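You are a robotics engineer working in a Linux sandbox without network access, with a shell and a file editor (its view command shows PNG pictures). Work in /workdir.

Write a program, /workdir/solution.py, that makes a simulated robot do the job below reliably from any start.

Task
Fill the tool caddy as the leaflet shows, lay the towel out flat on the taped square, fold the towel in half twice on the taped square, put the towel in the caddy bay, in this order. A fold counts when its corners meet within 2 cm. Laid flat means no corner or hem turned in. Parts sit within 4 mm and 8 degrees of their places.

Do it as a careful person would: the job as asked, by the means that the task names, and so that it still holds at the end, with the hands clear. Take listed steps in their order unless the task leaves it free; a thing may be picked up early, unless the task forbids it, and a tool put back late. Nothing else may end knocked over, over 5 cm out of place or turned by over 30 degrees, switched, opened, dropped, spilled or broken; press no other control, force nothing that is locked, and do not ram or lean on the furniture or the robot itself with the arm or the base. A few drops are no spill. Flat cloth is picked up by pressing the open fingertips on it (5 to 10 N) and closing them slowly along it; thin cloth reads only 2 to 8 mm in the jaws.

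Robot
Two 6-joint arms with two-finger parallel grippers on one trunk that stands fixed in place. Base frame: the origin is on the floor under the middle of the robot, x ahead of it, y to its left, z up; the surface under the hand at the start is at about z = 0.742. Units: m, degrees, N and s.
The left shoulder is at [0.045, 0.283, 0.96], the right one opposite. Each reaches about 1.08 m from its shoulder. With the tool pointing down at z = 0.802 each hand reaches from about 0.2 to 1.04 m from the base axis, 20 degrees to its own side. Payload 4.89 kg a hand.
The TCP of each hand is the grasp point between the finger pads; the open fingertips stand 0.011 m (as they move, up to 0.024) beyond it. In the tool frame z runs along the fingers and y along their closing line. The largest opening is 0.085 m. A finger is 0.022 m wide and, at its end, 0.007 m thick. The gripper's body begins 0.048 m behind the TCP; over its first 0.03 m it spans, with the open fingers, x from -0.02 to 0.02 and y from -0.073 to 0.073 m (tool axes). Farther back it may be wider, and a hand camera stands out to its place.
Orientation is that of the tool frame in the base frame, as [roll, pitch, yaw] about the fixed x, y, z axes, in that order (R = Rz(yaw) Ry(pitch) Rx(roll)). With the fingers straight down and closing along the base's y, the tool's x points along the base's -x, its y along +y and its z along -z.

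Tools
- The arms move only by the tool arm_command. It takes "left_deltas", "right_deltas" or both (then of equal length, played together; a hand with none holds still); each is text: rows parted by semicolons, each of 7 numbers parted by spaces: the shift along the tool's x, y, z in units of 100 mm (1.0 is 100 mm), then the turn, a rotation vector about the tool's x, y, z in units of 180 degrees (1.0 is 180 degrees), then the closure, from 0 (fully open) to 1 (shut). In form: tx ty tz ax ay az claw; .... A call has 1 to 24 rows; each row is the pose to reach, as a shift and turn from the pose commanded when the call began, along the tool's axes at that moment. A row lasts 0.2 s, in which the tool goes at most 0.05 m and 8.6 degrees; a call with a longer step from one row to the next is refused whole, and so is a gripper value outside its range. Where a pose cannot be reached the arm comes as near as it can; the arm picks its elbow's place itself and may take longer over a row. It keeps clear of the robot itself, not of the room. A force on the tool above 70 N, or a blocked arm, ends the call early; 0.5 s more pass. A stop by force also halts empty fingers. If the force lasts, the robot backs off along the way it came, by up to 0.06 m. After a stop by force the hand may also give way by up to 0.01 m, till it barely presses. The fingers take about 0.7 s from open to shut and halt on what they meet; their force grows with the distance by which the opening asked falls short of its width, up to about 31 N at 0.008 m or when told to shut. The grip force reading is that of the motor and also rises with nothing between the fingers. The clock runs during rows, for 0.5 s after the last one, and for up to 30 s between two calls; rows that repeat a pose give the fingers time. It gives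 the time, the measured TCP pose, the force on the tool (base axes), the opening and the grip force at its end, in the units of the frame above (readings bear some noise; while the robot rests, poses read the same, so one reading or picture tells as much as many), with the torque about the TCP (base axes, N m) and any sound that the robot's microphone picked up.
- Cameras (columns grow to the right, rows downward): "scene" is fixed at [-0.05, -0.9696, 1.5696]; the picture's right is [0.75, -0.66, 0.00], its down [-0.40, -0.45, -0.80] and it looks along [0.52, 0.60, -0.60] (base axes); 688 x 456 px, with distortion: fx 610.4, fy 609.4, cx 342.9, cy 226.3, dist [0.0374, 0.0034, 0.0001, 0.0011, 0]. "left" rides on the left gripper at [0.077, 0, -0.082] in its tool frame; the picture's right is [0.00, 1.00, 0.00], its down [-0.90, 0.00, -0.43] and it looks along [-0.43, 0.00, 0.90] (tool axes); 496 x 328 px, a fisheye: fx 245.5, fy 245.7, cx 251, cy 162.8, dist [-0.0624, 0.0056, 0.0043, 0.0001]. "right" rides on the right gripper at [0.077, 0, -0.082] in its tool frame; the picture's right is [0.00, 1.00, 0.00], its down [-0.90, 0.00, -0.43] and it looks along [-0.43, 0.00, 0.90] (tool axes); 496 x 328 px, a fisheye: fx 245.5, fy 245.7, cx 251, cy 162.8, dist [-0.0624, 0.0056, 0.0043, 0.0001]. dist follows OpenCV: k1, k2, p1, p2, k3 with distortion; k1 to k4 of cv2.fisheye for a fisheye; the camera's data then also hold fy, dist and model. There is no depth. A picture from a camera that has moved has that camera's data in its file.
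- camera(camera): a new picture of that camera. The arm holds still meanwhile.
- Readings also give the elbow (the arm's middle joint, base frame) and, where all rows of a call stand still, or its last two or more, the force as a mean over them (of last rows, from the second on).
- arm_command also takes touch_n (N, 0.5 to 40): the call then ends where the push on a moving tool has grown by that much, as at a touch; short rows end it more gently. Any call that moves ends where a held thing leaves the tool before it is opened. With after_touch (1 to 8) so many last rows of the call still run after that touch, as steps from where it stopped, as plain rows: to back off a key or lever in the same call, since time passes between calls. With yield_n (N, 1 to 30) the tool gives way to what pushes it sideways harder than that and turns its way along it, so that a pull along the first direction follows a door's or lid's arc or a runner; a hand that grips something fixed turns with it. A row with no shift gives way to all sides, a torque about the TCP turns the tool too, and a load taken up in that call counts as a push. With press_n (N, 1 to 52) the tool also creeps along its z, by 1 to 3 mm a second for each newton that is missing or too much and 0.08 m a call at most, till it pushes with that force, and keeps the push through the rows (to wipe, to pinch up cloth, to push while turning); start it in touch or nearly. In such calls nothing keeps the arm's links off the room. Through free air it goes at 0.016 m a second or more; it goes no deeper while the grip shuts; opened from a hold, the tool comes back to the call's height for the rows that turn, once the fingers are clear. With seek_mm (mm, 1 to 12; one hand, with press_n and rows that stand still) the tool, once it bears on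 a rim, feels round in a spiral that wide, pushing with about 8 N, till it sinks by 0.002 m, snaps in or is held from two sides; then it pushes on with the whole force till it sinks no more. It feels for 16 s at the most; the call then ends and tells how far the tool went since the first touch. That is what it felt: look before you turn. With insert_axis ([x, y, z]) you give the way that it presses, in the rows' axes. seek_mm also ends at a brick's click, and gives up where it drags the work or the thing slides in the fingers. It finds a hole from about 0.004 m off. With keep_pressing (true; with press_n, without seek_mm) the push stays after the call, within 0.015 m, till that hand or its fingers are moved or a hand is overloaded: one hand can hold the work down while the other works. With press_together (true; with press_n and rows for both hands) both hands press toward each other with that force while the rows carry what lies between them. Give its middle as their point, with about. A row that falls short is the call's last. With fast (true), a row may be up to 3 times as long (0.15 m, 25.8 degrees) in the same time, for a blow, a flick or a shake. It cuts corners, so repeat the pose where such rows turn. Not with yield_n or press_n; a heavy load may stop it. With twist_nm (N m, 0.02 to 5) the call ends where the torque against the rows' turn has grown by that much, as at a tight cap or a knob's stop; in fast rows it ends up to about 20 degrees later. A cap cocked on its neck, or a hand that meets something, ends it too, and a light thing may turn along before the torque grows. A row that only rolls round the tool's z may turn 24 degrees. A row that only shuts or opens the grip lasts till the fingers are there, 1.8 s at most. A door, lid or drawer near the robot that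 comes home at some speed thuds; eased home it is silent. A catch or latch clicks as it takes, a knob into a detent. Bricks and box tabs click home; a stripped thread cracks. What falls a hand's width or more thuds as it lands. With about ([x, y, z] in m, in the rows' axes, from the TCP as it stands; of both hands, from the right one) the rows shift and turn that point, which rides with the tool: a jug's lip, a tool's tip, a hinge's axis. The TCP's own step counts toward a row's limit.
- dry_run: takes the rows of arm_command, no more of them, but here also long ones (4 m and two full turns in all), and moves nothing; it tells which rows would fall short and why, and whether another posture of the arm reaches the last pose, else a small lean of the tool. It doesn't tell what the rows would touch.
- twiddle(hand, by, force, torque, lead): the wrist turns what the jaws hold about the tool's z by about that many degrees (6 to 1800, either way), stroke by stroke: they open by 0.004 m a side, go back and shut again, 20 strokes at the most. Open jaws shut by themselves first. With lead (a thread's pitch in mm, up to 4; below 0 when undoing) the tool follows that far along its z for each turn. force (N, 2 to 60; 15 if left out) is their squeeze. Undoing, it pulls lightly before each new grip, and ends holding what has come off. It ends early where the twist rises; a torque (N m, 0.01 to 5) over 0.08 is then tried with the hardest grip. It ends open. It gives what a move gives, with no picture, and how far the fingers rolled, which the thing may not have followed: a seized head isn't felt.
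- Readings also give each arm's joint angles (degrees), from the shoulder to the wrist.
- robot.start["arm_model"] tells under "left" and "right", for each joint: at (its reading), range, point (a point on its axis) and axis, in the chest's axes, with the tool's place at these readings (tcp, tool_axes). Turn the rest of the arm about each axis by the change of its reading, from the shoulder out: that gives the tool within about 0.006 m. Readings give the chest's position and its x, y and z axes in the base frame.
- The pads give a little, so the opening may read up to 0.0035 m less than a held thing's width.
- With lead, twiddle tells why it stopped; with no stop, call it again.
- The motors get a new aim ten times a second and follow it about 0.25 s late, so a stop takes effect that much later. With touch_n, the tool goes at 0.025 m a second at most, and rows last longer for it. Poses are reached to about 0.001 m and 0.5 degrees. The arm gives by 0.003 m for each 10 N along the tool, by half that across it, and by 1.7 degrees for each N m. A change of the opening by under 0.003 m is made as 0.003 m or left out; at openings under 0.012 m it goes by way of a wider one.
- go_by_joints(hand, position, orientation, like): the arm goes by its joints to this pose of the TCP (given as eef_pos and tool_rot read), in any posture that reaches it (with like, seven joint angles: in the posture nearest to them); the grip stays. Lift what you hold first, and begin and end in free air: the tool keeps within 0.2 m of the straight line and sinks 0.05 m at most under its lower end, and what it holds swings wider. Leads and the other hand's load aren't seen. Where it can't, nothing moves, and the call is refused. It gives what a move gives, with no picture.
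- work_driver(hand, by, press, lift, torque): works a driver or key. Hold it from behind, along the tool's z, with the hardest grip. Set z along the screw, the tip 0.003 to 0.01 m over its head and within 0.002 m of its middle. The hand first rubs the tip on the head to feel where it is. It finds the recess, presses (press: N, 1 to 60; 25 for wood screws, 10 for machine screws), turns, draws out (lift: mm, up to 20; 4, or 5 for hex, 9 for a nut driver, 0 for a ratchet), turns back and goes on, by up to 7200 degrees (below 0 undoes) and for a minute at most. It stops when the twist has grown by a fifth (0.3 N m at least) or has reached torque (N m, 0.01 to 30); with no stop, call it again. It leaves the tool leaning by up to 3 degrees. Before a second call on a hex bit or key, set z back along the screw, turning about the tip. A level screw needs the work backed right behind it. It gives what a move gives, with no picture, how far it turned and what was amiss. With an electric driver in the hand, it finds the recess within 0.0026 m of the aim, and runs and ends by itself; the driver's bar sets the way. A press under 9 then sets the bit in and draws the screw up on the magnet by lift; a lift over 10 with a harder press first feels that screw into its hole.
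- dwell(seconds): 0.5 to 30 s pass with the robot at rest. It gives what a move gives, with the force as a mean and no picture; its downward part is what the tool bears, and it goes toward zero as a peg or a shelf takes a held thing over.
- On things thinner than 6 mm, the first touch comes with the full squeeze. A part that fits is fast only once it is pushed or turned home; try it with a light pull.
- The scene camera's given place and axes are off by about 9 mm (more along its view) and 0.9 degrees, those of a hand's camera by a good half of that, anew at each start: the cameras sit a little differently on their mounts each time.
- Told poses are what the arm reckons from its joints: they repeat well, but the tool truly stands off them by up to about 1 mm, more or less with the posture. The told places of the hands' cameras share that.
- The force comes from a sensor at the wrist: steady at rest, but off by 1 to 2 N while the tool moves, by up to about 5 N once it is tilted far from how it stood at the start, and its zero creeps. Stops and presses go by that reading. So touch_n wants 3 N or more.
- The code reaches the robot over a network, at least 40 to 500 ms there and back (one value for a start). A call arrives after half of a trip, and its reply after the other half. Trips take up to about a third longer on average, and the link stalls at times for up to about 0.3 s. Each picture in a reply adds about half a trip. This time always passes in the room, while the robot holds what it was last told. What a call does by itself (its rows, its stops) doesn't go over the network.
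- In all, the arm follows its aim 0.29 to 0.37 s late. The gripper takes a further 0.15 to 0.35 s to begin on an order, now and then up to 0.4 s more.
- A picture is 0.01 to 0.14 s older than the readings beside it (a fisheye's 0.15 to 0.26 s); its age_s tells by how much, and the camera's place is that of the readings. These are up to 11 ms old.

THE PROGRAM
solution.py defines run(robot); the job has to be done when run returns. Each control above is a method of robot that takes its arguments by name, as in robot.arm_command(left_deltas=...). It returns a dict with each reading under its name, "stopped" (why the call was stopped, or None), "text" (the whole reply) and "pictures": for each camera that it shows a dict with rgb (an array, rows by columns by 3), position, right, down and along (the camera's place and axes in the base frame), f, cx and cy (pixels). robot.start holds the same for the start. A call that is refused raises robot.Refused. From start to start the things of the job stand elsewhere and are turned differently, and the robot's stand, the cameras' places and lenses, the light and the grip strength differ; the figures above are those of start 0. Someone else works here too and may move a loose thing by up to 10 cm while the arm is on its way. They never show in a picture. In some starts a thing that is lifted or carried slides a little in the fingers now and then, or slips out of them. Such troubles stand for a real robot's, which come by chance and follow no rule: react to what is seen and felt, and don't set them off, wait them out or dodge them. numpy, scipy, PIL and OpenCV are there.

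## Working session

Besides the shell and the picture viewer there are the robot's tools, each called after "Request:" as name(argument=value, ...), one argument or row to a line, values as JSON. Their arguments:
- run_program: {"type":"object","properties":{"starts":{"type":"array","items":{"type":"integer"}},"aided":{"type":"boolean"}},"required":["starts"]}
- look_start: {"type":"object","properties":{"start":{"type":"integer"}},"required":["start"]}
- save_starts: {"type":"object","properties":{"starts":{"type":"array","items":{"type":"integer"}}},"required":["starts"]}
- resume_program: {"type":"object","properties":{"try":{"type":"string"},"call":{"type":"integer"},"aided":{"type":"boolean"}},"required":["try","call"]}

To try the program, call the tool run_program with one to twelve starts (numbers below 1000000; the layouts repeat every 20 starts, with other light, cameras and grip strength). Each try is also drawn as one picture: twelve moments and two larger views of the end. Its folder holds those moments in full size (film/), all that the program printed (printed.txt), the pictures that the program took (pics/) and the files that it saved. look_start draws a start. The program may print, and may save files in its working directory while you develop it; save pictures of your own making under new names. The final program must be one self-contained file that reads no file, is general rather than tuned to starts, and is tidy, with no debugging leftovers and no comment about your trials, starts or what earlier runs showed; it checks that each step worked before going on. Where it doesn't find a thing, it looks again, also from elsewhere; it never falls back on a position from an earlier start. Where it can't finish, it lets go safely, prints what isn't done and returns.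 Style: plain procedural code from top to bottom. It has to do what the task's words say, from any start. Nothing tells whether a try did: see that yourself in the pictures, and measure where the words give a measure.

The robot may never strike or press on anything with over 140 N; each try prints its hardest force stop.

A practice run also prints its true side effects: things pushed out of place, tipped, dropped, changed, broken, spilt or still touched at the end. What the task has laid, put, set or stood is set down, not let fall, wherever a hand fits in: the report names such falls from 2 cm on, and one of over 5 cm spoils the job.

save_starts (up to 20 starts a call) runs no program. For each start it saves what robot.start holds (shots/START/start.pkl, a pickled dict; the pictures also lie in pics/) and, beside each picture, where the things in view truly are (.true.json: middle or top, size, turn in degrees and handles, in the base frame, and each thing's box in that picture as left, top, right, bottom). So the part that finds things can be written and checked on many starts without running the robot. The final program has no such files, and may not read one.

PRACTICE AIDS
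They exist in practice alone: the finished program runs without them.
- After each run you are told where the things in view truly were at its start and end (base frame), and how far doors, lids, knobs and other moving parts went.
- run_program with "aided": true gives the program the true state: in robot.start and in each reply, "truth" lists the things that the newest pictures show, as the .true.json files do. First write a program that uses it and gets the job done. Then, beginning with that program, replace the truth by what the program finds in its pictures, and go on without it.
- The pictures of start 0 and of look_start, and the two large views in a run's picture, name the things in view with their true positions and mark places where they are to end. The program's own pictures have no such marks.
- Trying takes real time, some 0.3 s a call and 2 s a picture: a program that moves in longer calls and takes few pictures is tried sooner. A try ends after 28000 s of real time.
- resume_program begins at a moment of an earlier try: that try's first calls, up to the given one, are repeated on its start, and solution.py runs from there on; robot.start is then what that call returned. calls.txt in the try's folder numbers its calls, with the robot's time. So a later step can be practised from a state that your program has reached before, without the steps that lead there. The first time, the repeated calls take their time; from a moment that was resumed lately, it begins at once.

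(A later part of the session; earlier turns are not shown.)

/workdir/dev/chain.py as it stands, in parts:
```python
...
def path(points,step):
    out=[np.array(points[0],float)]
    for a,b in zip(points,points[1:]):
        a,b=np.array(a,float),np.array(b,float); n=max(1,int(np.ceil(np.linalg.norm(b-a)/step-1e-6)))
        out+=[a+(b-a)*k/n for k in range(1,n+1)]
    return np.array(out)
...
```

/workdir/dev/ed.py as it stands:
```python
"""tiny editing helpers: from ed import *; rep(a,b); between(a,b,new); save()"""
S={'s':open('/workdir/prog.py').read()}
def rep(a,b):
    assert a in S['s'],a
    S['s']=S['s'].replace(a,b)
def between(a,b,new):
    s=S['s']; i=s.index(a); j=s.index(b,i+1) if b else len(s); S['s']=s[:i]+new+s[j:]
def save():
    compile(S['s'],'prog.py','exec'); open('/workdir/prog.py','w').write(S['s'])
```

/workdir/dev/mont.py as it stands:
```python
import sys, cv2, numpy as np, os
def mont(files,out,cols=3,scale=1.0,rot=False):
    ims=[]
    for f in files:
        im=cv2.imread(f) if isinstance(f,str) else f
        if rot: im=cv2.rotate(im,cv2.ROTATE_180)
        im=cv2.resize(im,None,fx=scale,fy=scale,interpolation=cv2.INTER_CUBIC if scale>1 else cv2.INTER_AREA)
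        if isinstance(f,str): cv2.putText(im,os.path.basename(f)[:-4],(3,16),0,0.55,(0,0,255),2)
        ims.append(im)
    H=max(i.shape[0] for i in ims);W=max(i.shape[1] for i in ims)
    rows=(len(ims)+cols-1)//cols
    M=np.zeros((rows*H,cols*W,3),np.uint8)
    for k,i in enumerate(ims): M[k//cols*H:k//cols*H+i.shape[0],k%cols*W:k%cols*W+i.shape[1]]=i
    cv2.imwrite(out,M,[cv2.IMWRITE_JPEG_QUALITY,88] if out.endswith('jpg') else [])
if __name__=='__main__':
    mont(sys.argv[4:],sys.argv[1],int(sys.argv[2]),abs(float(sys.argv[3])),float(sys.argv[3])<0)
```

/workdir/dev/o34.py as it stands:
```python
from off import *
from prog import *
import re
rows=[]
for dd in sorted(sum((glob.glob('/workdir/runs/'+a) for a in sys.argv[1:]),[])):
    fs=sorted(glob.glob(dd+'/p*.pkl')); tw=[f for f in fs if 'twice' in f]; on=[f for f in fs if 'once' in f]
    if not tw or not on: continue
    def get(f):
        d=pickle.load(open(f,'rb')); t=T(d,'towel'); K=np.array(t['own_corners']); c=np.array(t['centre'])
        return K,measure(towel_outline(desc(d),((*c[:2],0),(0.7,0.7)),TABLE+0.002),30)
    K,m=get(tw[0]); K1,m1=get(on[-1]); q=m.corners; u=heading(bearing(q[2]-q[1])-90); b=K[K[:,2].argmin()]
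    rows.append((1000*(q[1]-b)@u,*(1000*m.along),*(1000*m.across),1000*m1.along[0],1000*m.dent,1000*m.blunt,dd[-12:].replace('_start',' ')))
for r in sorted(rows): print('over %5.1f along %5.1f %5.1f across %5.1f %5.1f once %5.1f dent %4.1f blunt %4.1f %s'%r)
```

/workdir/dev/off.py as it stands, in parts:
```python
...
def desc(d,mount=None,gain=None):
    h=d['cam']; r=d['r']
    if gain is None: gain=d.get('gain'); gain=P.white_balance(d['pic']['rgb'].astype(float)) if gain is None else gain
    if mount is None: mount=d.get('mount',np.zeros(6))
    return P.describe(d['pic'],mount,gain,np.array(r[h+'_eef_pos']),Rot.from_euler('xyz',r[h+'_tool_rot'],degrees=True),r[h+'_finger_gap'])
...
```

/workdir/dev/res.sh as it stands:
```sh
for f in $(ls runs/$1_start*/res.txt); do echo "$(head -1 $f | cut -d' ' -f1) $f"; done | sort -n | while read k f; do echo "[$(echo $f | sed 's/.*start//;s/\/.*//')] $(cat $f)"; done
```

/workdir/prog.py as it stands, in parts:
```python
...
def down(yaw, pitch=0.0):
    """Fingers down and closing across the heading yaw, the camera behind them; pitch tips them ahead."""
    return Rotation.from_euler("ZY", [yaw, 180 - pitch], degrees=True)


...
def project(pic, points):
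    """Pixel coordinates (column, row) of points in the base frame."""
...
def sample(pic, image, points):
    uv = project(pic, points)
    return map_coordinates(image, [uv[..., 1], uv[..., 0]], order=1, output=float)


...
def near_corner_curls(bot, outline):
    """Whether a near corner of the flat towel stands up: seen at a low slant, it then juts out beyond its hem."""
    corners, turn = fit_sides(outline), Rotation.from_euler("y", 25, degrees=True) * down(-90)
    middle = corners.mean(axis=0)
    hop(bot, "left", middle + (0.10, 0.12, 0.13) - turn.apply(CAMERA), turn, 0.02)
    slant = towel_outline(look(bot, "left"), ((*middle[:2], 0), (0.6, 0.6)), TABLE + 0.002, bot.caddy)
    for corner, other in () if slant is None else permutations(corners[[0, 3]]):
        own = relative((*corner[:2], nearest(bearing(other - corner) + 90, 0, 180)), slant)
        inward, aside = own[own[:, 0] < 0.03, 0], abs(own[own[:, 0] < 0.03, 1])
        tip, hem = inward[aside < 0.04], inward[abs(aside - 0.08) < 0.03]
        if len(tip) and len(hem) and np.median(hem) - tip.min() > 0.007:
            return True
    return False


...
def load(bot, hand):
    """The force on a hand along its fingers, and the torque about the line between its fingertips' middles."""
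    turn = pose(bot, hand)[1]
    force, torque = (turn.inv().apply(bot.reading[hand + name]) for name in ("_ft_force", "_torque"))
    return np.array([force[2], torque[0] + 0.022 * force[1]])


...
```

```bash
cd /workdir; python3 - <<'E'
import sys; sys.path.insert(0,'/workdir/dev')
from off import *
from prog import *
d=pickle.load(open('/workdir/runs/065_start502/p020_left_slant.pkl','rb'))
for lean,cy,yaw in ((25,0.08,-90),(25,0.06,-90),(20,0.08,-90),(15,0.09,-90),(25,0.1,-105),(25,0.08,-105)):
    p=desc(d); turn=Rotation.from_euler("y",lean,degrees=True)*down(yaw); old=Rot.from_euler('xyz',d['r']['left_tool_rot'],degrees=True)
    p.axes=(turn*old.inv()).apply(p.axes); p.position=np.array([0.10,cy,0.13]); out=[]
    for y in (-0.175,-0.16,-0.145,0.145,0.16):
        q=np.array([[-0.175,y,0],[-0.2,y,0],[-0.15,y,0]]); out.append((project(p,q)[0].round().astype(int).tolist(),sample(p,p.free,q).astype(int).tolist()))
    print(lean,cy,yaw,out)
E
```

```text
25 0.08 -90 [([124, 245], [0, 1, 0]), ([121, 238], [1, 1, 0]), ([118, 230], [1, 1, 1]), ([82, 21], [1, 1, 1]), ([83, 9], [1, 1, 1])]
25 0.06 -90 [([120, 235], [1, 1, 0]), ([117, 228], [1, 1, 1]), ([114, 220], [1, 1, 1]), ([83, 6], [1, 1, 0]), ([84, -5], [0, 0, 0])]
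20 0.08 -90 [([110, 250], [1, 1, 0]), ([107, 243], [1, 1, 1]), ([103, 236], [1, 1, 1]), ([62, 25], [1, 1, 1]), ([62, 13], [1, 1, 1])]
15 0.09 -90 [([99, 261], [1, 1, 1]), ([95, 254], [0, 1, 1]), ([91, 247], [1, 1, 1]), ([41, 38], [1, 1, 1]), ([42, 26], [1, 1, 1])]
25 0.1 -105 [([177, 276], [0, 0, 0]), ([173, 270], [0, 0, 0]), ([169, 264], [0, 0, 0]), ([80, 79], [1, 1, 1]), ([77, 68], [1, 1, 1])]
25 0.08 -105 [([171, 268], [0, 0, 0]), ([167, 262], [0, 0, 0]), ([163, 256], [0, 0, 0]), ([76, 64], [1, 1, 1]), ([74, 53], [1, 1, 1])]
```

```bash
cd /workdir/dev; python3 - <<'E'
from ed import *
rep('Rotation.from_euler("y", 25, degrees=True) * down(-90)','Rotation.from_euler("y", 20, degrees=True) * down(-90)')
rep('middle + (0.10, 0.12, 0.13)','middle + (0.10, 0.08, 0.13)')
save()
E
cd /workdir; python3 -c "import solution"
```

```text
(no output)
```

Request:
run_program(
  starts=[522,502,423,432,421,430,405,409,460,527,546,419],
  aided=true,
)

```text
start 522: the program ran to its end; ended at 469 s after 255 calls; force stops 0; side effects: none; picture: runs/071_start522/film.png
truly, at the start (base frame, m): tool caddy middle [0.447, -0.068, 0.756], turned -161.0 degrees; agate mortar middle [0.327, -0.325, 0.761], turned -90.0 degrees; brass sieve middle [0.4, -0.325, 0.76], turned -90.0 degrees; agate pestle middle [0.458, -0.325, 0.783], turned -90.0 degrees; powder brush middle [0.509, -0.325, 0.797], turned -90.0 degrees; micro spatula middle [0.56, -0.325, 0.802], turned -90.0 degrees; towel middle [0.4, 0.183, 0.759], its own corners [[0.331, 0.112, 0.743], [0.33, 0.197, 0.762], [0.423, 0.341, 0.743], [0.489, 0.111, 0.764]], 33% lying open; taped square top [0.5, 0.26, 0.742], turned -90.0 degrees; caddy bay top [0.435, -0.034, 0.746], turned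 -161.0 degrees; grinding kit leaflet middle [0.755, -0.2, 0.875], turned -98.0 degrees; white drying tray middle [0.44, -0.325, 0.754], turned -90.0 degrees
truly, at the end (base frame, m): tool caddy middle [0.447, -0.068, 0.756], turned -161.0 degrees; agate mortar middle [0.327, -0.325, 0.761], turned -90.0 degrees; brass sieve middle [0.4, -0.325, 0.76], turned -90.0 degrees; agate pestle middle [0.458, -0.325, 0.783], turned -90.0 degrees; powder brush middle [0.509, -0.325, 0.797], turned -90.0 degrees; micro spatula middle [0.56, -0.325, 0.802], turned -90.0 degrees; towel middle [0.424, -0.035, 0.752], its own corners [[0.507, -0.077, 0.767], [0.491, -0.086, 0.747], [0.522, -0.083, 0.747], [0.518, -0.093, 0.747]], 25% lying open; taped square top [0.5, 0.26, 0.742], turned -90.0 degrees; caddy bay top [0.435, -0.034, 0.746], turned -161.0 degrees; white drying tray middle [0.44, -0.325, 0.754], turned -90.0 degrees; grinding kit leaflet middle [0.755, -0.2, 0.875], turned -98.0 degrees

start 502: the program ran to its end; ended at 494 s after 258 calls; force stops 0; side effects: none; picture: runs/071_start502/film.png
truly, at the start (base frame, m): tool caddy middle [0.447, -0.068, 0.756], turned -161.0 degrees; agate mortar middle [0.327, -0.325, 0.761], turned -90.0 degrees; brass sieve middle [0.4, -0.325, 0.76], turned -90.0 degrees; agate pestle middle [0.458, -0.325, 0.783], turned -90.0 degrees; powder brush middle [0.509, -0.325, 0.797], turned -90.0 degrees; micro spatula middle [0.56, -0.325, 0.802], turned -90.0 degrees; towel middle [0.4, 0.183, 0.759], its own corners [[0.331, 0.112, 0.743], [0.33, 0.197, 0.762], [0.423, 0.341, 0.743], [0.489, 0.111, 0.764]], 33% lying open; taped square top [0.5, 0.26, 0.742], turned -90.0 degrees;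 caddy bay top [0.435, -0.034, 0.746], turned -161.0 degrees; grinding kit leaflet middle [0.755, -0.2, 0.875], turned -98.0 degrees; white drying tray middle [0.44, -0.325, 0.754], turned -90.0 degrees
truly, at the end (base frame, m): tool caddy middle [0.447, -0.068, 0.756], turned -161.0 degrees; agate mortar middle [0.327, -0.325, 0.761], turned -90.0 degrees; brass sieve middle [0.4, -0.325, 0.76], turned -90.0 degrees; agate pestle middle [0.458, -0.325, 0.783], turned -90.0 degrees; powder brush middle [0.509, -0.325, 0.797], turned -90.0 degrees; micro spatula middle [0.56, -0.325, 0.802], turned -90.0 degrees; towel middle [0.444, -0.038, 0.751], its own corners [[0.54, -0.085, 0.76], [0.513, -0.084, 0.747], [0.537, -0.084, 0.747], [0.546, -0.091, 0.747]], 26% lying open; taped square top [0.5, 0.26, 0.742], turned -90.0 degrees; caddy bay top [0.435, -0.034, 0.746], turned -161.0 degrees; white drying tray middle [0.44, -0.325, 0.754], turned -90.0 degrees; grinding kit leaflet middle [0.755, -0.2, 0.875], turned -98.0 degrees

start 423: the program ran to its end; ended at 297 s after 158 calls; force stops 0; side effects: none; picture: runs/071_start423/film.png
truly, at the start (base frame, m): tool caddy middle [0.522, -0.098, 0.756], turned 178.0 degrees; agate mortar middle [0.377, -0.325, 0.761], turned -90.0 degrees; brass sieve middle [0.45, -0.325, 0.76], turned -90.0 degrees; agate pestle middle [0.508, -0.325, 0.783], turned -90.0 degrees; powder brush middle [0.559, -0.325, 0.797], turned -90.0 degrees; micro spatula middle [0.61, -0.325, 0.802], turned -90.0 degrees; towel middle [0.438, 0.155, 0.758], its own corners [[0.396, 0.101, 0.743], [0.373, 0.196, 0.757], [0.438, 0.306, 0.743], [0.537, 0.076, 0.743]], 32% lying open; taped square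 top [0.55, 0.26, 0.742], turned -90.0 degrees; caddy bay top [0.524, -0.061, 0.746], turned 178.0 degrees; grinding kit leaflet middle [0.825, -0.132, 0.875], turned -96.0 degrees; white drying tray middle [0.49, -0.325, 0.754], turned -90.0 degrees
truly, at the end (base frame, m): tool caddy middle [0.522, -0.098, 0.756], turned 178.0 degrees; agate mortar middle [0.377, -0.325, 0.761], turned -90.0 degrees; brass sieve middle [0.45, -0.325, 0.76], turned -90.0 degrees; agate pestle middle [0.508, -0.325, 0.783], turned -90.0 degrees; powder brush middle [0.559, -0.325, 0.797], turned -90.0 degrees; micro spatula middle [0.61, -0.325, 0.802], turned -90.0 degrees; towel middle [0.512, -0.059, 0.754], its own corners [[0.589, -0.146, 0.752], [0.554, -0.147, 0.747], [0.569, -0.139, 0.747], [0.589, -0.141, 0.751]], 25% lying open; taped square top [0.55, 0.26, 0.742], turned -90.0 degrees; caddy bay top [0.524, -0.061, 0.746], turned 178.0 degrees; grinding kit leaflet middle [0.825, -0.132, 0.875], turned -96.0 degrees; white drying tray middle [0.49, -0.325, 0.754], turned -90.0 degrees

start 432: the program ran to its end; ended at 341 s after 182 calls; force stops 0; side effects: none; picture: runs/071_start432/film.png
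truly, at the start (base frame, m): tool caddy middle [0.461, -0.128, 0.756], turned -94.0 degrees; agate mortar middle [0.338, -0.327, 0.761], turned -89.0 degrees; brass sieve middle [0.411, -0.326, 0.76], turned -89.0 degrees; agate pestle middle [0.469, -0.325, 0.783], turned -89.0 degrees; powder brush middle [0.52, -0.324, 0.797], turned -89.0 degrees; micro spatula middle [0.571, -0.323, 0.802], turned -89.0 degrees; towel middle [0.404, 0.161, 0.759], its own corners [[0.346, 0.117, 0.743], [0.35, 0.208, 0.75], [0.454, 0.306, 0.744], [0.504, 0.074, 0.743]], 33% lying open; taped square top [0.5, 0.26, 0.742], turned -90.0 degrees; caddy bay top [0.424, -0.125, 0.746], turned -94.0 degrees; grinding kit leaflet middle [0.765, -0.223, 0.875], turned -93.0 degrees; white drying tray middle [0.451, -0.325, 0.754], turned -89.0 degrees
truly, at the end (base frame, m): tool caddy middle [0.461, -0.128, 0.756], turned -94.0 degrees; agate mortar middle [0.338, -0.327, 0.761], turned -89.0 degrees; brass sieve middle [0.411, -0.326, 0.76], turned -89.0 degrees; agate pestle middle [0.469, -0.325, 0.783], turned -89.0 degrees; powder brush middle [0.52, -0.324, 0.797], turned -89.0 degrees; micro spatula middle [0.571, -0.323, 0.802], turned -89.0 degrees; towel middle [0.423, -0.126, 0.753], its own corners [[0.482, -0.212, 0.757], [0.479, -0.214, 0.747], [0.489, -0.214, 0.748], [0.484, -0.216, 0.751]], 25% lying open; taped square top [0.5, 0.26, 0.742], turned -90.0 degrees; caddy bay top [0.424, -0.125, 0.746], turned -94.0 degrees; white drying tray middle [0.451, -0.325, 0.754], turned -89.0 degrees; grinding kit leaflet middle [0.765, -0.223, 0.875], turned -93.0 degrees
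truly, parts that move: door lever turns from 0 (shut) to 40 (open) degrees: -0 at the start, -0 to -0 on the way, -0 at the end

start 421: the program ran to its end; ended at 250 s after 134 calls; force stops 0; side effects: none; picture: runs/071_start421/film.png
truly, at the start (base frame, m): tool caddy middle [0.624, -0.077, 0.756], turned -93.0 degrees; agate mortar middle [0.478, -0.285, 0.761], turned -90.0 degrees; brass sieve middle [0.551, -0.286, 0.76], turned -90.0 degrees; agate pestle middle [0.609, -0.286, 0.783], turned -90.0 degrees; powder brush middle [0.66, -0.286, 0.797], turned -90.0 degrees; micro spatula middle [0.711, -0.286, 0.802], turned -90.0 degrees; towel middle [0.535, 0.241, 0.759], its own corners [[0.491, 0.153, 0.743], [0.51, 0.292, 0.751], [0.501, 0.405, 0.743], [0.678, 0.206, 0.743]], 36% lying open; taped square top [0.65, 0.31, 0.742], turned -90.0 degrees; caddy bay top [0.588, -0.075, 0.746], turned -93.0 degrees; white drying tray middle [0.591, -0.286, 0.754], turned -90.0 degrees; grinding kit leaflet middle [0.919, -0.189, 0.875], turned -88.0 degrees
truly, at the end (base frame, m): tool caddy middle [0.624, -0.077, 0.756], turned -93.0 degrees; agate mortar middle [0.478, -0.285, 0.761], turned -90.0 degrees; brass sieve middle [0.551, -0.286, 0.76], turned -90.0 degrees; agate pestle middle [0.609, -0.286, 0.783], turned -90.0 degrees; powder brush middle [0.66, -0.286, 0.797], turned -90.0 degrees; micro spatula middle [0.711, -0.286, 0.802], turned -90.0 degrees; towel middle [0.58, -0.074, 0.753], its own corners [[0.653, -0.158, 0.754], [0.646, -0.156, 0.747], [0.658, -0.151, 0.748], [0.658, -0.153, 0.752]], 25% lying open; taped square top [0.65, 0.31, 0.742], turned -90.0 degrees; caddy bay top [0.588,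 -0.075, 0.746], turned -93.0 degrees; white drying tray middle [0.591, -0.286, 0.754], turned -90.0 degrees; grinding kit leaflet middle [0.919, -0.189, 0.875], turned -88.0 degrees

start 430: the program ran to its end; ended at 248 s after 142 calls; force stops 0; side effects: none; picture: runs/071_start430/film.png
truly, at the start (base frame, m): tool caddy middle [0.629, -0.278, 0.756], turned -94.0 degrees; agate mortar middle [0.527, -0.475, 0.761], turned -90.0 degrees; brass sieve middle [0.6, -0.475, 0.76], turned -90.0 degrees; agate pestle middle [0.658, -0.475, 0.783], turned -90.0 degrees; powder brush middle [0.709, -0.475, 0.797], turned -90.0 degrees; micro spatula middle [0.76, -0.475, 0.802], turned -90.0 degrees; towel middle [0.677, 0.07, 0.758], its own corners [[0.62, 0.022, 0.743], [0.6, 0.106, 0.754], [0.714, 0.229, 0.743], [0.776, -0.017, 0.743]], 36% lying open; taped square top [0.7, 0.11, 0.742], turned -90.0 degrees; caddy bay top [0.593, -0.275, 0.746], turned -94.0 degrees; white drying tray middle [0.64, -0.475, 0.754], turned -90.0 degrees; grinding kit leaflet middle [0.972, -0.339, 0.875], turned -87.0 degrees
truly, at the end (base frame, m): tool caddy middle [0.629, -0.278, 0.756], turned -94.0 degrees; agate mortar middle [0.527, -0.475, 0.761], turned -90.0 degrees; brass sieve middle [0.6, -0.475, 0.76], turned -90.0 degrees; agate pestle middle [0.658, -0.475, 0.783], turned -90.0 degrees; powder brush middle [0.709, -0.475, 0.797], turned -90.0 degrees; micro spatula middle [0.76, -0.475, 0.802], turned -90.0 degrees; towel middle [0.593, -0.272, 0.753], its own corners [[0.664, -0.353, 0.754], [0.651, -0.362, 0.747], [0.669, -0.348, 0.747], [0.668, -0.349, 0.752]], 25% lying open; taped square top [0.7, 0.11, 0.742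], turned -90.0 degrees; caddy bay top [0.593, -0.275, 0.746], turned -94.0 degrees; white drying tray middle [0.64, -0.475, 0.754], turned -90.0 degrees; grinding kit leaflet middle [0.972, -0.339, 0.875], turned -87.0 degrees

start 405: the program ran to its end; ended at 261 s after 134 calls; force stops 0; side effects: none; picture: runs/071_start405/film.png
truly, at the start (base frame, m): tool caddy middle [0.594, -0.176, 0.756], turned -94.0 degrees; agate mortar middle [0.485, -0.382, 0.761], turned -92.0 degrees; brass sieve middle [0.558, -0.384, 0.76], turned -92.0 degrees; agate pestle middle [0.616, -0.386, 0.783], turned -92.0 degrees; powder brush middle [0.667, -0.387, 0.797], turned -92.0 degrees; micro spatula middle [0.718, -0.389, 0.802], turned -92.0 degrees; towel middle [0.582, 0.112, 0.759], its own corners [[0.569, 0.025, 0.743], [0.506, 0.139, 0.769], [0.523, 0.265, 0.743], [0.676, 0.093, 0.743]], 33% lying open; taped square top [0.65, 0.21, 0.742], turned -90.0 degrees; caddy bay top [0.557, -0.173, 0.746], turned -94.0 degrees; white drying tray middle [0.598, -0.385, 0.754], turned -92.0 degrees; grinding kit leaflet middle [0.917, -0.289, 0.875], turned -76.0 degrees
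truly, at the end (base frame, m): tool caddy middle [0.594, -0.176, 0.756], turned -94.0 degrees; agate mortar middle [0.485, -0.382, 0.761], turned -92.0 degrees; brass sieve middle [0.558, -0.384, 0.76], turned -92.0 degrees; agate pestle middle [0.616, -0.386, 0.783], turned -92.0 degrees; powder brush middle [0.667, -0.387, 0.797], turned -92.0 degrees; micro spatula middle [0.718, -0.389, 0.802], turned -92.0 degrees; towel middle [0.558, -0.174, 0.753], its own corners [[0.636, -0.252, 0.749], [0.617, -0.254, 0.747], [0.633, -0.241, 0.747], [0.636, -0.251, 0.747]], 25% lying open; taped square top [0.65, 0.21, 0.742], turned -90.0 degrees; caddy bay top [0.557, -0.173, 0.746], turned -94.0 degrees; white drying tray middle [0.598, -0.385, 0.754], turned -92.0 degrees; grinding kit leaflet middle [0.917, -0.289, 0.875], turned -76.0 degrees

start 409: the program ran to its end; ended at 245 s after 135 calls; force stops 0; side effects: none; picture: runs/071_start409/film.png
truly, at the start (base frame, m): tool caddy middle [0.519, -0.186, 0.756], turned -90.0 degrees; agate mortar middle [0.377, -0.375, 0.761], turned -90.0 degrees; brass sieve middle [0.45, -0.375, 0.76], turned -90.0 degrees; agate pestle middle [0.508, -0.375, 0.783], turned -90.0 degrees; powder brush middle [0.559, -0.375, 0.797], turned -90.0 degrees; micro spatula middle [0.61, -0.375, 0.802], turned -90.0 degrees; towel middle [0.508, 0.109, 0.759], its own corners [[0.457, 0.019, 0.743], [0.424, 0.132, 0.746], [0.51, 0.277, 0.743], [0.615, 0.04, 0.743]], 35% lying open; taped square top [0.55, 0.21, 0.742], turned -90.0 degrees; caddy bay top [0.482, -0.186, 0.746], turned -90.0 degrees; grinding kit leaflet middle [0.831, -0.22, 0.875], turned -77.0 degrees; white drying tray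 middle [0.49, -0.375, 0.754], turned -90.0 degrees
truly, at the end (base frame, m): tool caddy middle [0.519, -0.186, 0.756], turned -90.0 degrees; agate mortar middle [0.377, -0.375, 0.761], turned -90.0 degrees; brass sieve middle [0.45, -0.375, 0.76], turned -90.0 degrees; agate pestle middle [0.508, -0.375, 0.783], turned -90.0 degrees; powder brush middle [0.559, -0.375, 0.797], turned -90.0 degrees; micro spatula middle [0.61, -0.375, 0.802], turned -90.0 degrees; towel middle [0.485, -0.185, 0.754], its own corners [[0.564, -0.264, 0.756], [0.556, -0.252, 0.747], [0.566, -0.253, 0.75], [0.566, -0.261, 0.751]], 24% lying open; taped square top [0.55, 0.21, 0.742], turned -90.0 degrees; caddy bay top [0.482, -0.186, 0.746], turned -90.0 degrees; white drying tray middle [0.49, -0.375, 0.754], turned -90.0 degrees; grinding kit leaflet middle [0.831, -0.22, 0.875], turned -77.0 degrees

start 460: the program ran to its end; ended at 267 s after 146 calls; force stops 0; side effects: none; picture: runs/071_start460/film.png
truly, at the start (base frame, m): tool caddy middle [0.571, -0.225, 0.756], turned -93.0 degrees; agate mortar middle [0.483, -0.423, 0.761], turned -94.0 degrees; brass sieve middle [0.556, -0.428, 0.76], turned -94.0 degrees; agate pestle middle [0.614, -0.432, 0.783], turned -94.0 degrees; powder brush middle [0.664, -0.436, 0.797], turned -94.0 degrees; micro spatula middle [0.715, -0.439, 0.802], turned -94.0 degrees; towel middle [0.616, 0.096, 0.76], its own corners [[0.59, 0.02, 0.743], [0.549, 0.112, 0.743], [0.603, 0.226, 0.743], [0.725, 0.074, 0.743]], 30% lying open; taped square top [0.65, 0.16, 0.742], turned -90.0 degrees; caddy bay top [0.534, -0.223, 0.746], turned -93.0 degrees; grinding kit leaflet middle [0.891, -0.361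, 0.875], turned -95.0 degrees; white drying tray middle [0.596, -0.431, 0.754], turned -94.0 degrees
truly, at the end (base frame, m): tool caddy middle [0.571, -0.225, 0.756], turned -93.0 degrees; agate mortar middle [0.483, -0.423, 0.761], turned -94.0 degrees; brass sieve middle [0.556, -0.428, 0.76], turned -94.0 degrees; agate pestle middle [0.614, -0.432, 0.783], turned -94.0 degrees; powder brush middle [0.664, -0.436, 0.797], turned -94.0 degrees; micro spatula middle [0.715, -0.439, 0.802], turned -94.0 degrees; towel middle [0.543, -0.221, 0.752], its own corners [[0.606, -0.309, 0.752], [0.602, -0.307, 0.747], [0.615, -0.301, 0.747], [0.607, -0.31, 0.75]], 25% lying open; taped square top [0.65, 0.16, 0.742], turned -90.0 degrees; caddy bay top [0.534, -0.223, 0.746], turned -93.0 degrees; white drying tray middle [0.596, -0.431, 0.754], turned -94.0 degrees; grinding kit leaflet middle [0.891, -0.361, 0.875], turned -95.0 degrees

start 527: the program ran to its end; ended at 291 s after 144 calls; force stops 0; side effects: none; picture: runs/071_start527/film.png
truly, at the start (base frame, m): tool caddy middle [0.609, -0.26, 0.756], turned -100.0 degrees; agate mortar middle [0.486, -0.478, 0.761], turned -88.0 degrees; brass sieve middle [0.559, -0.476, 0.76], turned -88.0 degrees; agate pestle middle [0.617, -0.473, 0.783], turned -88.0 degrees; powder brush middle [0.668, -0.471, 0.797], turned -88.0 degrees; micro spatula middle [0.719, -0.469, 0.802], turned -88.0 degrees; towel middle [0.59, 0.035, 0.759], its own corners [[0.546, -0.03, 0.743], [0.525, 0.072, 0.756], [0.586, 0.193, 0.744], [0.682, -0.026, 0.743]], 32% lying open; taped square top [0.65, 0.11, 0.742], turned -90.0 degrees; caddy bay top [0.573, -0.254, 0.746], turned -100.0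 degrees; white drying tray middle [0.599, -0.474, 0.754], turned -88.0 degrees; grinding kit leaflet middle [0.918, -0.372, 0.875], turned -95.0 degrees
truly, at the end (base frame, m): tool caddy middle [0.609, -0.26, 0.756], turned -100.0 degrees; agate mortar middle [0.486, -0.478, 0.761], turned -88.0 degrees; brass sieve middle [0.559, -0.476, 0.76], turned -88.0 degrees; agate pestle middle [0.617, -0.473, 0.783], turned -88.0 degrees; powder brush middle [0.668, -0.471, 0.797], turned -88.0 degrees; micro spatula middle [0.719, -0.469, 0.802], turned -88.0 degrees; towel middle [0.564, -0.251, 0.754], its own corners [[0.621, -0.34, 0.753], [0.606, -0.343, 0.747], [0.624, -0.336, 0.747], [0.625, -0.338, 0.748]], 24% lying open; taped square top [0.65, 0.11, 0.742], turned -90.0 degrees; caddy bay top [0.573, -0.254, 0.746], turned -100.0 degrees; white drying tray middle [0.599, -0.474, 0.754], turned -88.0 degrees; grinding kit leaflet middle [0.918, -0.372, 0.875], turned -95.0 degrees

start 546: the program ran to its end; ended at 313 s after 150 calls; force stops 0; side effects: none; picture: runs/071_start546/film.png
truly, at the start (base frame, m): tool caddy middle [0.627, -0.119, 0.756], turned -92.0 degrees; agate mortar middle [0.485, -0.328, 0.761], turned -91.0 degrees; brass sieve middle [0.558, -0.329, 0.76], turned -91.0 degrees; agate pestle middle [0.616, -0.329, 0.783], turned -91.0 degrees; powder brush middle [0.667, -0.33, 0.797], turned -91.0 degrees; micro spatula middle [0.718, -0.33, 0.802], turned -91.0 degrees; towel middle [0.572, 0.261, 0.759], its own corners [[0.525, 0.195, 0.743], [0.511, 0.3, 0.743], [0.59, 0.402, 0.743], [0.658, 0.211, 0.743]], 32% lying open; taped square top [0.65, 0.26, 0.742], turned -90.0 degrees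; caddy bay top [0.591, -0.117, 0.746], turned -92.0 degrees; white drying tray middle [0.598, -0.329, 0.754], turned -91.0 degrees; grinding kit leaflet middle [0.914, -0.254, 0.875], turned -93.0 degrees
truly, at the end (base frame, m): tool caddy middle [0.627, -0.119, 0.756], turned -92.0 degrees; agate mortar middle [0.485, -0.328, 0.761], turned -91.0 degrees; brass sieve middle [0.558, -0.329, 0.76], turned -91.0 degrees; agate pestle middle [0.616, -0.329, 0.783], turned -91.0 degrees; powder brush middle [0.667, -0.33, 0.797], turned -91.0 degrees; micro spatula middle [0.718, -0.33, 0.802], turned -91.0 degrees; towel middle [0.579, -0.115, 0.756], its own corners [[0.646, -0.203, 0.752], [0.631, -0.196, 0.747], [0.65, -0.19, 0.747], [0.649, -0.204, 0.749]], 25% lying open; taped square top [0.65, 0.26, 0.742], turned -90.0 degrees; caddy bay top [0.591, -0.117, 0.746], turned -92.0 degrees; white drying tray middle [0.598, -0.329, 0.754], turned -91.0 degrees; grinding kit leaflet middle [0.914, -0.254, 0.875], turned -93.0 degrees

start 419: the program ran to its end; ended at 267 s after 137 calls; force stops 0; side effects: none; picture: runs/071_start419/film.png
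truly, at the start (base frame, m): tool caddy middle [0.563, -0.135, 0.756], turned -90.0 degrees; agate mortar middle [0.477, -0.325, 0.761], turned -90.0 degrees; brass sieve middle [0.55, -0.325, 0.76], turned -90.0 degrees; agate pestle middle [0.608, -0.325, 0.783], turned -90.0 degrees; powder brush middle [0.659, -0.325, 0.797], turned -90.0 degrees; micro spatula middle [0.71, -0.325, 0.802], turned -90.0 degrees; towel middle [0.624, 0.205, 0.759], its own corners [[0.56, 0.149, 0.743], [0.554, 0.249, 0.76], [0.66, 0.366, 0.743], [0.717, 0.119, 0.743]], 35% lying open; taped square top [0.65, 0.26, 0.742], turned -90.0 degrees; caddy bay top [0.527, -0.135, 0.746], turned -90.0 degrees; white drying tray middle [0.59, -0.325, 0.754], turned -90.0 degrees
truly, at the end (base frame, m): tool caddy middle [0.563, -0.135, 0.756], turned -90.0 degrees; agate mortar middle [0.477, -0.325, 0.761], turned -90.0 degrees; brass sieve middle [0.55, -0.325, 0.76], turned -90.0 degrees; agate pestle middle [0.608, -0.325, 0.783], turned -90.0 degrees; powder brush middle [0.659, -0.325, 0.797], turned -90.0 degrees; micro spatula middle [0.71, -0.325, 0.802], turned -90.0 degrees; towel middle [0.527, -0.136, 0.751], its own corners [[0.597, -0.22, 0.757], [0.592, -0.219, 0.747], [0.604, -0.212, 0.749], [0.603, -0.214, 0.752]], 25% lying open; taped square top [0.65, 0.26, 0.742], turned -90.0 degrees; caddy bay top [0.527, -0.135, 0.746], turned -90.0 degrees; white drying tray middle [0.59, -0.325, 0.754], turned -90.0 degrees; grinding kit leaflet middle [0.923, -0.193, 0.875], turned -70.0 degrees
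```

```bash
cd /workdir; bash dev/res.sh 071 | grep -v "^PRINT The caddy" | cut -c1-150
```

```text
[405] lay z[1,1,1,3] open 0.97 top 12 a1.029 hem32 g[34,34] curl0 ->fold_first
  ONCE  [-3,7,0] [1,8,2] top 8 len [178,180] at [-28,-35] ->fold_second g[23,23]
  TWICE [6,4,1] [10,-4,7] [11,-1,13] S11/16 ->stow g[49,30] share0.00 z[61]
  BAY   [15,14,5] [19,4,5] [19,3,7] S20/20 True centre [1,-1] t260 g[68] share0.00 z[67]
[409] lay z[2,1,1,2] open 0.99 top 10 a1.027 hem32 g[27,27] curl0 ->fold_first
  ONCE  [3,4,1] [2,6,2] top 11 len [177,177] at [34,-37] ->fold_second g[27,27]
  TWICE [4,-3,3] [8,-6,9] [4,-4,13] S10/13 ->stow g[60,60] share0.00 z[56]
  BAY   [10,-1,8] [10,-9,9] [8,-12,14] S14/16 True centre [3,0] t244 g[77] share0.00 z[74]
[419] lay z[1,1,1,2] open 0.97 top 10 a1.023 hem32 g[29,29] curl0 ->fold_first
  ONCE  [1,4,1] [0,5,1] top 10 len [180,180] at [-27,-31] ->fold_second g[29,23]
  TWICE [3,-2,3] [7,0,8] [3,4,11] S7/11 ->stow g[52,61] share0.00 z[56]
  BAY   [12,7,7] [11,5,10] [5,-1,15] S13/14 True centre [0,-3] t267 g[72] share0.00 z[66]
[421] lay z[1,1,1,2] open 0.98 top 11 a1.038 hem32 g[40,29] curl0 ->fold_first
  ONCE  [1,4,2] [-1,5,2] top 12 len [178,179] at [-30,-33] ->fold_second g[24,24]
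  TWICE [6,0,3] [10,1,9] [4,0,11] S10/12 ->stow g[43,60] share0.00 z[56]
  BAY   [12,6,6] [12,4,10] [7,-2,12] S13/13 True centre [-7,0] t250 g[72] share0.00 z[71]
[423] lay z[2,1,1,2] open 0.98 top 8 a1.037 hem32 g[23,27] curl0 ->fold_first
  ONCE  [-9,5,1] [-9,4,2] top 13 len [183,181] at [33,17] ->fold_second g[23,27]
  TWICE [5,9,2] [11,4,11] [4,0,14] S12/15 ->stow g[34,65] share0.00 z[57]
  TWICE [6,12,1] [16,7,5] [10,-4,8] S17/17 ->stow g[65] share0.97 z[3]
  BAY   [15,9,5] [35,8,9] [35,3,10] S35/35 True centre [-2,-12] t297 g[84] share0.00 z[79]
[430] lay z[1,4,1,3] open 0.98 top 10 a1.025 hem32 g[24,32] curl0 ->fold_first
  ONCE  [-3,5,0] [-2,6,1] top 9 len [182,175] at [-26,-38] ->fold_second g[36,27]
  TWICE [6,2,2] [12,3,9] [3,3,14] S12/14 ->stow g[48,68] share0.00 z[53]
  BAY   [17,15,5] [16,14,10] [12,10,12] S22/22 True centre [0,2] t247 g[80] share0.00 z[75]
[432] lay z[1,5,2,2] open 0.98 top 11 a1.031 hem32 g[24,24] curl1 ->spread
lay z[3,1,1,1] open 0.98 top 15 a1.031 hem01 g[24,24] ->fold_first
  ONCE  [0,4,2] [1,8,3] top 8 len [179,180] at [45,-40] ->fold_second g[24,29]
  ONCE  [0,4,1] [3,6,5] top 9 len [179,176] at [39,-43] ->fold_second g[53,31] share0.99 z[21]
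  TWICE [4,1,2] [9,0,7] [3,5,13] S8/13 ->stow g[53,41] share0.00 z[67]
  BAY   [10,1,6] [5,-2,9] [3,2,15] S10/11 True centre [-2,-2] t340 g[65] share0.04 z[58]
[460] lay z[1,1,1,1] open 0.99 top 13 a1.021 hem32 drawn hem32 g[24,28] curl0 ->fold_first
  ONCE  [-1,2,1] [3,7,-1] top 15 len [180,176] at [-19,-29] ->fold_second g[28,28]
  TWICE [5,3,1] [8,-1,7] [6,5,10] S8/11 ->stow g[43,32] share0.00 z[64]
  BAY   [13,7,5] [5,-3,8] [4,-2,10] S14/14 True centre [9,2] t266 g[56] share0.38 z[63]
[502] lay z[2,13,1,10] open 0.97 top 13 a1.049 hem32 drawn hem32 g[29,36] curl1 ->spread
lay z[3,18,1,9] open 0.97 top 18 a1.056 hem01 g[36,23] ->fold_first
lay z[2,18,1,9] open 0.99 top 18 a1.051 g[29,29] missl missl ->spread
lay z[2,21,1,12] open 1.00 top 21 a1.060 hem01 g[23,29] ->fold_first
lay z[3,17,4,16] open 0.99 top 17 a1.053 g[29,29] missl missl ->spread
lay z[3,21,2,17] open 0.99 top 21 a1.057 hem01 g[29,23] ->fold_first
  ONCE  [11,21,0] [6,11,11] top 18 len [170,177] at [47,42] ->fold_second g[23,23] missl missl
  TWICE [22,-10,1] [30,-14,1] [5,-3,23] S33/35 ->stow g[109,39] share0.00 z[56]
  BAY   [23,-8,5] [29,-18,5] [25,-10,18] S33/33 True centre [8,7] t494 g[65] share0.00 z[59]
[522] lay z[2,14,1,14] open 0.97 top 14 a1.035 hem32 drawn hem32 g[31,31] curl1 ->spread
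lay z[3,18,1,11] open 1.00 top 18 a1.041 hem01 g[28,28] ->fold_first
lay z[1,17,1,11] open 1.00 top 17 a1.038 g[25,36] missl missl ->spread
lay z[2,23,1,12] open 0.99 top 23 a1.040 hem01 g[28,25] ->fold_first
lay z[1,17,2,16] open 0.99 top 17 a1.041 g[28,36] missl missl ->spread
lay z[2,15,1,17] open 0.99 top 17 a1.040 hem01 g[31,25] ->fold_first
  ONCE  [19,22,0] [16,17,12] top 15 len [162,164] at [50,31] ->fold_second g[25,25] missl missl
  TWICE [23,-17,1] [16,-18,3] [17,12,16] S30/33 ->stow g[59,31] share0.00 z[58]
  BAY   [30,-7,5] [23,-16,5] [18,3,25] S31/31 True centre [-2,-10] t468 g[67] share0.00 z[65]
[527] lay z[1,1,1,3] open 0.98 top 11 a1.034 hem32 drawn hem32 g[28,32] curl0 ->fold_first
  ONCE  [-2,6,1] [2,6,1] top 8 len [180,176] at [-24,-6] ->fold_second g[32,32]
  TWICE [7,2,2] [11,1,9] [4,3,12] S10/13 ->stow g[53,73] share0.00 z[62]
  BAY   [17,10,5] [18,8,6] [14,6,11] S19/19 True centre [-9,0] t290 g[66] share0.00 z[67]
[546] lay z[1,1,1,2] open 0.99 top 14 a1.031 hem32 drawn hem32 g[23,29] curl0 ->fold_first
  ONCE  [-4,2,1] [1,5,2] top 10 len [182,180] at [-35,-28] ->fold_second g[23,29]
  TWICE [2,4,2] [0,-6,10] [-6,-5,14] S12/17 ->stow g[52,65] share0.00 z[57]
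  BAY   [19,7,5] [18,-7,7] [15,-7,10] S19/19 True centre [-11,1] t312 g[60] share0.00 z[65]
```

```bash
cd /workdir; for d in runs/0{46,47,48,49,50,52,59,65}_start*; do s=${d##*start}; [ $((s%20)) = 2 ] && [ -f $d/res.txt ] && { echo "== ${d#runs/}"; grep -v -E "pre[0-9]|^wide|PRINT The caddy" $d/res.txt | cut -c1-130 | head -9; }; done; cd dev; python3 o34.py '071*'
```

```text
== 046_start342
2 DE
lay True z[1,11,1,2] open 0.99 top 11 hem32 g[23,29]
  ONCE  [-1,4,1] [-3,2,2] top 9 len [183,180] g[29,29]
  TWICE [5,0,2] [6,1,9] [0,-2,10] S7/10 g[49,61]
   pin  [1,2,2] [-1,-3,33] [-9,-20,38] S23/42 g[49]
   hang [-1,3,168] [-2,-6,188] [-47,-23,201] S52/62
  BAYD  [11,7,6] [10,2,11] [6,-3,13] S12/13
   pin  [1,5,5] [13,9,8] [-15,-1,50] S29/51 g[64]
   hang [1,5,156] [12,9,161] [-19,-1,200] S32/50
== 046_start362
8 DE
lay True z[2,15,1,1] open 0.98 top 15 hem32 g[29,29]
  ONCE  [29,34,-1] [6,11,1] top 12 len [145,175] g[23,29] missl missl missl missl
== 047_start382
6 bite 0.034 mode 1 tilt 0.03 stack 0.045
lay True z[1,15,1,2] open 0.98 top 15 hem32 g[27,27]
  ONCE  [34,30,0] [1,6,1] top 8 len [144,177] g[23,23]
== 049_start402
0
lay False z[1,26,2,3] open 0.95 top 26 hem32 hem32 g[33,33]
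lay True z[1,12,2,2] open 0.99 top 12 hem32 g[35,29]
flat z[1,11,2,2] open 0.99 top 11 patted
  ONCE  [8,21,5] [-2,9,2] top 12 len [164,178] g[20,40]
FAILED Spoiled('the towel slipped from the fingers')
== 049_start422
5
lay False z[2,14,6,10] open 0.93 top 17 hem32 hem32 g[27,36]
lay False z[1,23,7,20] open 0.97 top 23 hem32 g[27,27]
lay False z[1,26,10,23] open 0.89 top 26 hem32 g[24,27]
lay False z[2,23,8,17] open 0.93 top 23 hem01 g[27,120]
lay False z[1,27,11,8] open 0.91 top 27 hem32 g[27,27]
lay False z[1,27,2,4] open 0.91 top 27 hem32 g[27,33]
FAILED Unfinished('the towel could not be laid flat')
== 049_start442
2
lay False z[2,6,12,1] open 0.94 top 20 hem32 hem32 g[27,21]
lay True z[2,2,1,1] open 1.00 top 11 hem01 g[24,24]
flat z[1,1,1,1] open 1.00 top 8 patted
  ONCE  [-4,3,1] [1,6,2] top 8 len [183,179] g[27,27]
  TWICE [3,4,2] [9,0,10] [8,3,15] S9/16 g[48,33]
  BAY   [4,3,6] [14,0,9] [10,0,10] S13/14 centre [0,9] t362 g[63] left0.22 z77
== 049_start462
6
lay False z[1,22,5,3] open 0.94 top 22 hem32 hem32 g[31,20]
lay True z[1,14,5,1] open 0.97 top 14 hem32 g[23,27]
flat z[1,9,4,1] open 0.98 top 10 patted
  ONCE  [-17,12,6] [1,21,1] top 15 len [180,177] g[23,27]
  TWICE [11,17,4] [-1,-2,10] [2,5,15] S22/22 g[43,35]
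  BAY   [7,24,5] [-6,-9,7] [-3,-8,12] S36/36 centre [0,3] t363 g[74] left0.00 z60
== 050_start482
slow
lay True z[2,6,6,3] open 0.97 top 15 hem32 g[36,20] a1.016 d6 b3 x[-8,-10]
lay True z[1,8,2,2] open 0.99 top 11 hem01 g[28,25] a1.043 d4 b6 x[10,8]
lay True z[1,6,4,2] open 0.98 top 10 hem32 g[36,25] a1.039 d3 b3 x[-16,0]
== 050_start502
brisk
lay True z[1,5,2,5] open 0.95 top 14 hem32 g[29,23] a1.007 d3 b5 x[-6,-6]
FAILED Spoiled('the towel slipped from the fingers')
== 050_start522
fast
lay True z[1,7,2,9] open 0.97 top 12 hem32 g[28,28] a1.025 d5 b3 x[-13,-7]
FAILED Spoiled('the towel slipped from the fingers')
== 052_start542
slow
lay z[2,15,2,5] open 0.99 top 15 a1.044 hem32 drawn hem32 g[27,32] ->fold_first
  ONCE  [19,16,0] [-5,12,15] top 16 len [161,179] at [38,32] ->fold_second g[27,40] missl missl
  TWICE [17,-17,1] [21,-15,1] [17,-16,16] S25/27 ->stow g[52,48]
  TWICE [23,-14,1] [26,-15,2] [25,-13,8] S30/30 ->stow g[88] left1 z1
  BAY   [35,-6,5] [35,-8,6] [35,-11,10] S37/37 True centre [5,5] t316 g[60] left0 z66
== 052_start562
fast
lay z[2,14,1,13] open 0.99 top 14 a1.026 hem32 drawn hem32 g[27,24] ->fold_first
  ONCE  [18,16,0] [-1,9,18] top 19 len [161,178] at [30,51] ->fold_second g[32,24] missl missl
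  TWICE [18,-17,1] [19,-19,5] [15,-18,13] S27/27 ->stow g[48,80]
  BAY   [24,-11,5] [21,-19,6] [18,-18,13] S28/28 True centre [2,4] t313 g[60] left0 z62
== 052_start582
slow
parts [-1,0] [0,0] [0,0] [0,0] [0,0] t161
lay z[2,16,1,16] open 0.98 top 16 a1.042 hem32 drawn hem32 g[28,40] ->spread
lay z[3,3,1,11] open 0.97 top 11 a1.049 hem01 g[24,24] ->fold_first
  ONCE  [-4,3,1] [2,10,10] top 14 len [184,178] at [41,46] ->fold_second g[16,20]
  TWICE [5,5,1] [16,1,1] [6,6,14] S16/17 ->stow g[44,28]
  TWICE [11,6,1] [23,3,1] [16,5,9] S23/23 ->stow g[40] left1 z25
  BAY   [14,7,5] [24,0,5] [24,6,11] S25/25 True centre [7,2] t488 g[48] left0 z67
== 059_start422
short 0.051
lay z[2,12,1,8] open 0.98 top 12 a1.024 hem32 drawn hem32 g[24,27] ->fold_first
lay z[1,16,1,5] open 0.99 top 16 a1.028 g[24,24] missl missl ->spread
lay z[1,18,1,4] open 1.00 top 18 a1.050 hem01 g[27,24] ->fold_first
  ONCE  [-3,-1,7] [-1,7,2] top 13 len [178,180] at [31,28] ->fold_second g[24,27] missl
  TWICE [1,4,3] [-25,-10,14] [-30,-10,16] S34/36 ->stow g[51,60]
  BAY   [3,-4,5] [-30,-30,15] [-33,-30,19] S44/46 True centre [-5,1] t353 g[60] left0 z67
== 059_start482
short 0.043
lay z[2,17,1,12] open 0.97 top 17 a1.055 hem32 drawn hem32 g[28,28] ->fold_first
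lay z[2,15,1,3] open 0.98 top 15 a1.061 g[25,20] missl missl ->spread
lay z[11,13,1,3] open 0.99 top 16 a1.049 hem01 g[25,25] ->spread
lay z[8,13,8,9] open 0.99 top 13 a1.045 hem32 g[31,25] ->spread
lay z[4,13,6,9] open 0.97 top 13 a1.048 hem01 g[25,28] ->spread
lay z[5,13,6,9] open 0.98 top 13 a1.049 hem01 g[28,28] ->fold_first
  ONCE  [9,26,0] [7,14,14] top 18 len [167,173] at [47,39] ->fold_second g[25,28] missl missl
  TWICE [23,-14,1] [60,12,1] [47,15,30] S61/61 ->spread g[25,31]
== 065_start502
lay z[2,13,1,10] open 0.99 top 13 a1.048 hem32 drawn hem32 g[36,36] curl0 ->fold_first
lay z[2,14,3,1] open 1.00 top 14 a1.049 g[29,29] missl missl ->spread
lay z[6,24,1,1] open 0.98 top 24 a1.032 hem01 g[29,29] ->spread
lay z[3,24,3,1] open 1.00 top 24 a1.048 hem32 g[29,96] ->fold_first
  ONCE  [-3,2,2] [-3,4,2] top 9 len [183,181] at [41,41] ->fold_second g[29,88] missl
  TWICE [2,1,2] [-1,11,22] [-7,10,21] S12/23 ->stow g[47,44]
  BAY   [30,-3,5] [31,-3,12] [25,-9,13] S30/31 True centre [6,-6] t399
== 065_start522
lay z[1,11,1,13] open 0.98 top 13 a1.032 hem32 drawn hem32 g[28,31] curl0 ->fold_first
lay z[1,15,1,18] open 0.98 top 18 a1.035 g[25,36] missl missl ->spread
lay z[3,15,1,17] open 0.99 top 17 a1.038 hem01 g[28,28] ->fold_first
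lay z[1,13,3,9] open 1.00 top 13 a1.044 g[28,28] missl missl ->spread
lay z[2,14,2,11] open 0.99 top 14 a1.038 hem01 g[28,25] ->fold_first
  ONCE  [11,22,0] [8,14,10] top 15 len [167,174] at [42,37] ->fold_second g[28,25] missl missl
  TWICE [21,-14,1] [31,-11,2] [33,1,14] S33/35 ->stow g[56,36]
  BAY   [26,-9,5] [33,-11,7] [35,-2,11] S35/35 True centre [4,-3] t425
over   1.6 along 151.8 154.7 across 188.5 186.0 once 299.0 dent  5.9 blunt  9.7 071 546
over   8.5 along 157.2 154.3 across 180.6 185.5 once 305.2 dent  8.8 blunt 10.5 071 432
over   8.7 along 151.7 153.0 across 182.1 182.9 once 303.1 dent  5.5 blunt  8.6 071 460
over   8.8 along 154.1 152.7 across 184.8 182.6 once 300.1 dent  6.5 blunt 10.4 071 409
over  10.6 along 156.9 151.9 across 178.4 183.8 once 298.2 dent  2.5 blunt  3.9 071 419
over  11.7 along 157.6 152.1 across 179.8 183.7 once 300.8 dent  2.4 blunt  3.7 071 430
over  12.7 along 152.6 154.1 across 186.4 185.4 once 302.0 dent  8.1 blunt 12.3 071 405
over  13.2 along 158.9 152.4 across 182.5 185.4 once 301.2 dent  3.4 blunt  4.8 071 421
over  13.8 along 158.9 152.0 across 181.1 186.0 once 302.9 dent  1.5 blunt  2.8 071 527
over  16.6 along 160.4 156.0 across 183.4 188.4 once 302.8 dent  8.2 blunt 11.0 071 423
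over  23.4 along 152.2 154.5 across 182.3 188.0 once 307.1 dent  5.6 blunt  7.6 071 522
over  28.0 along 153.7 158.4 across 182.0 188.2 once 305.1 dent  4.8 blunt  7.3 071 502
```

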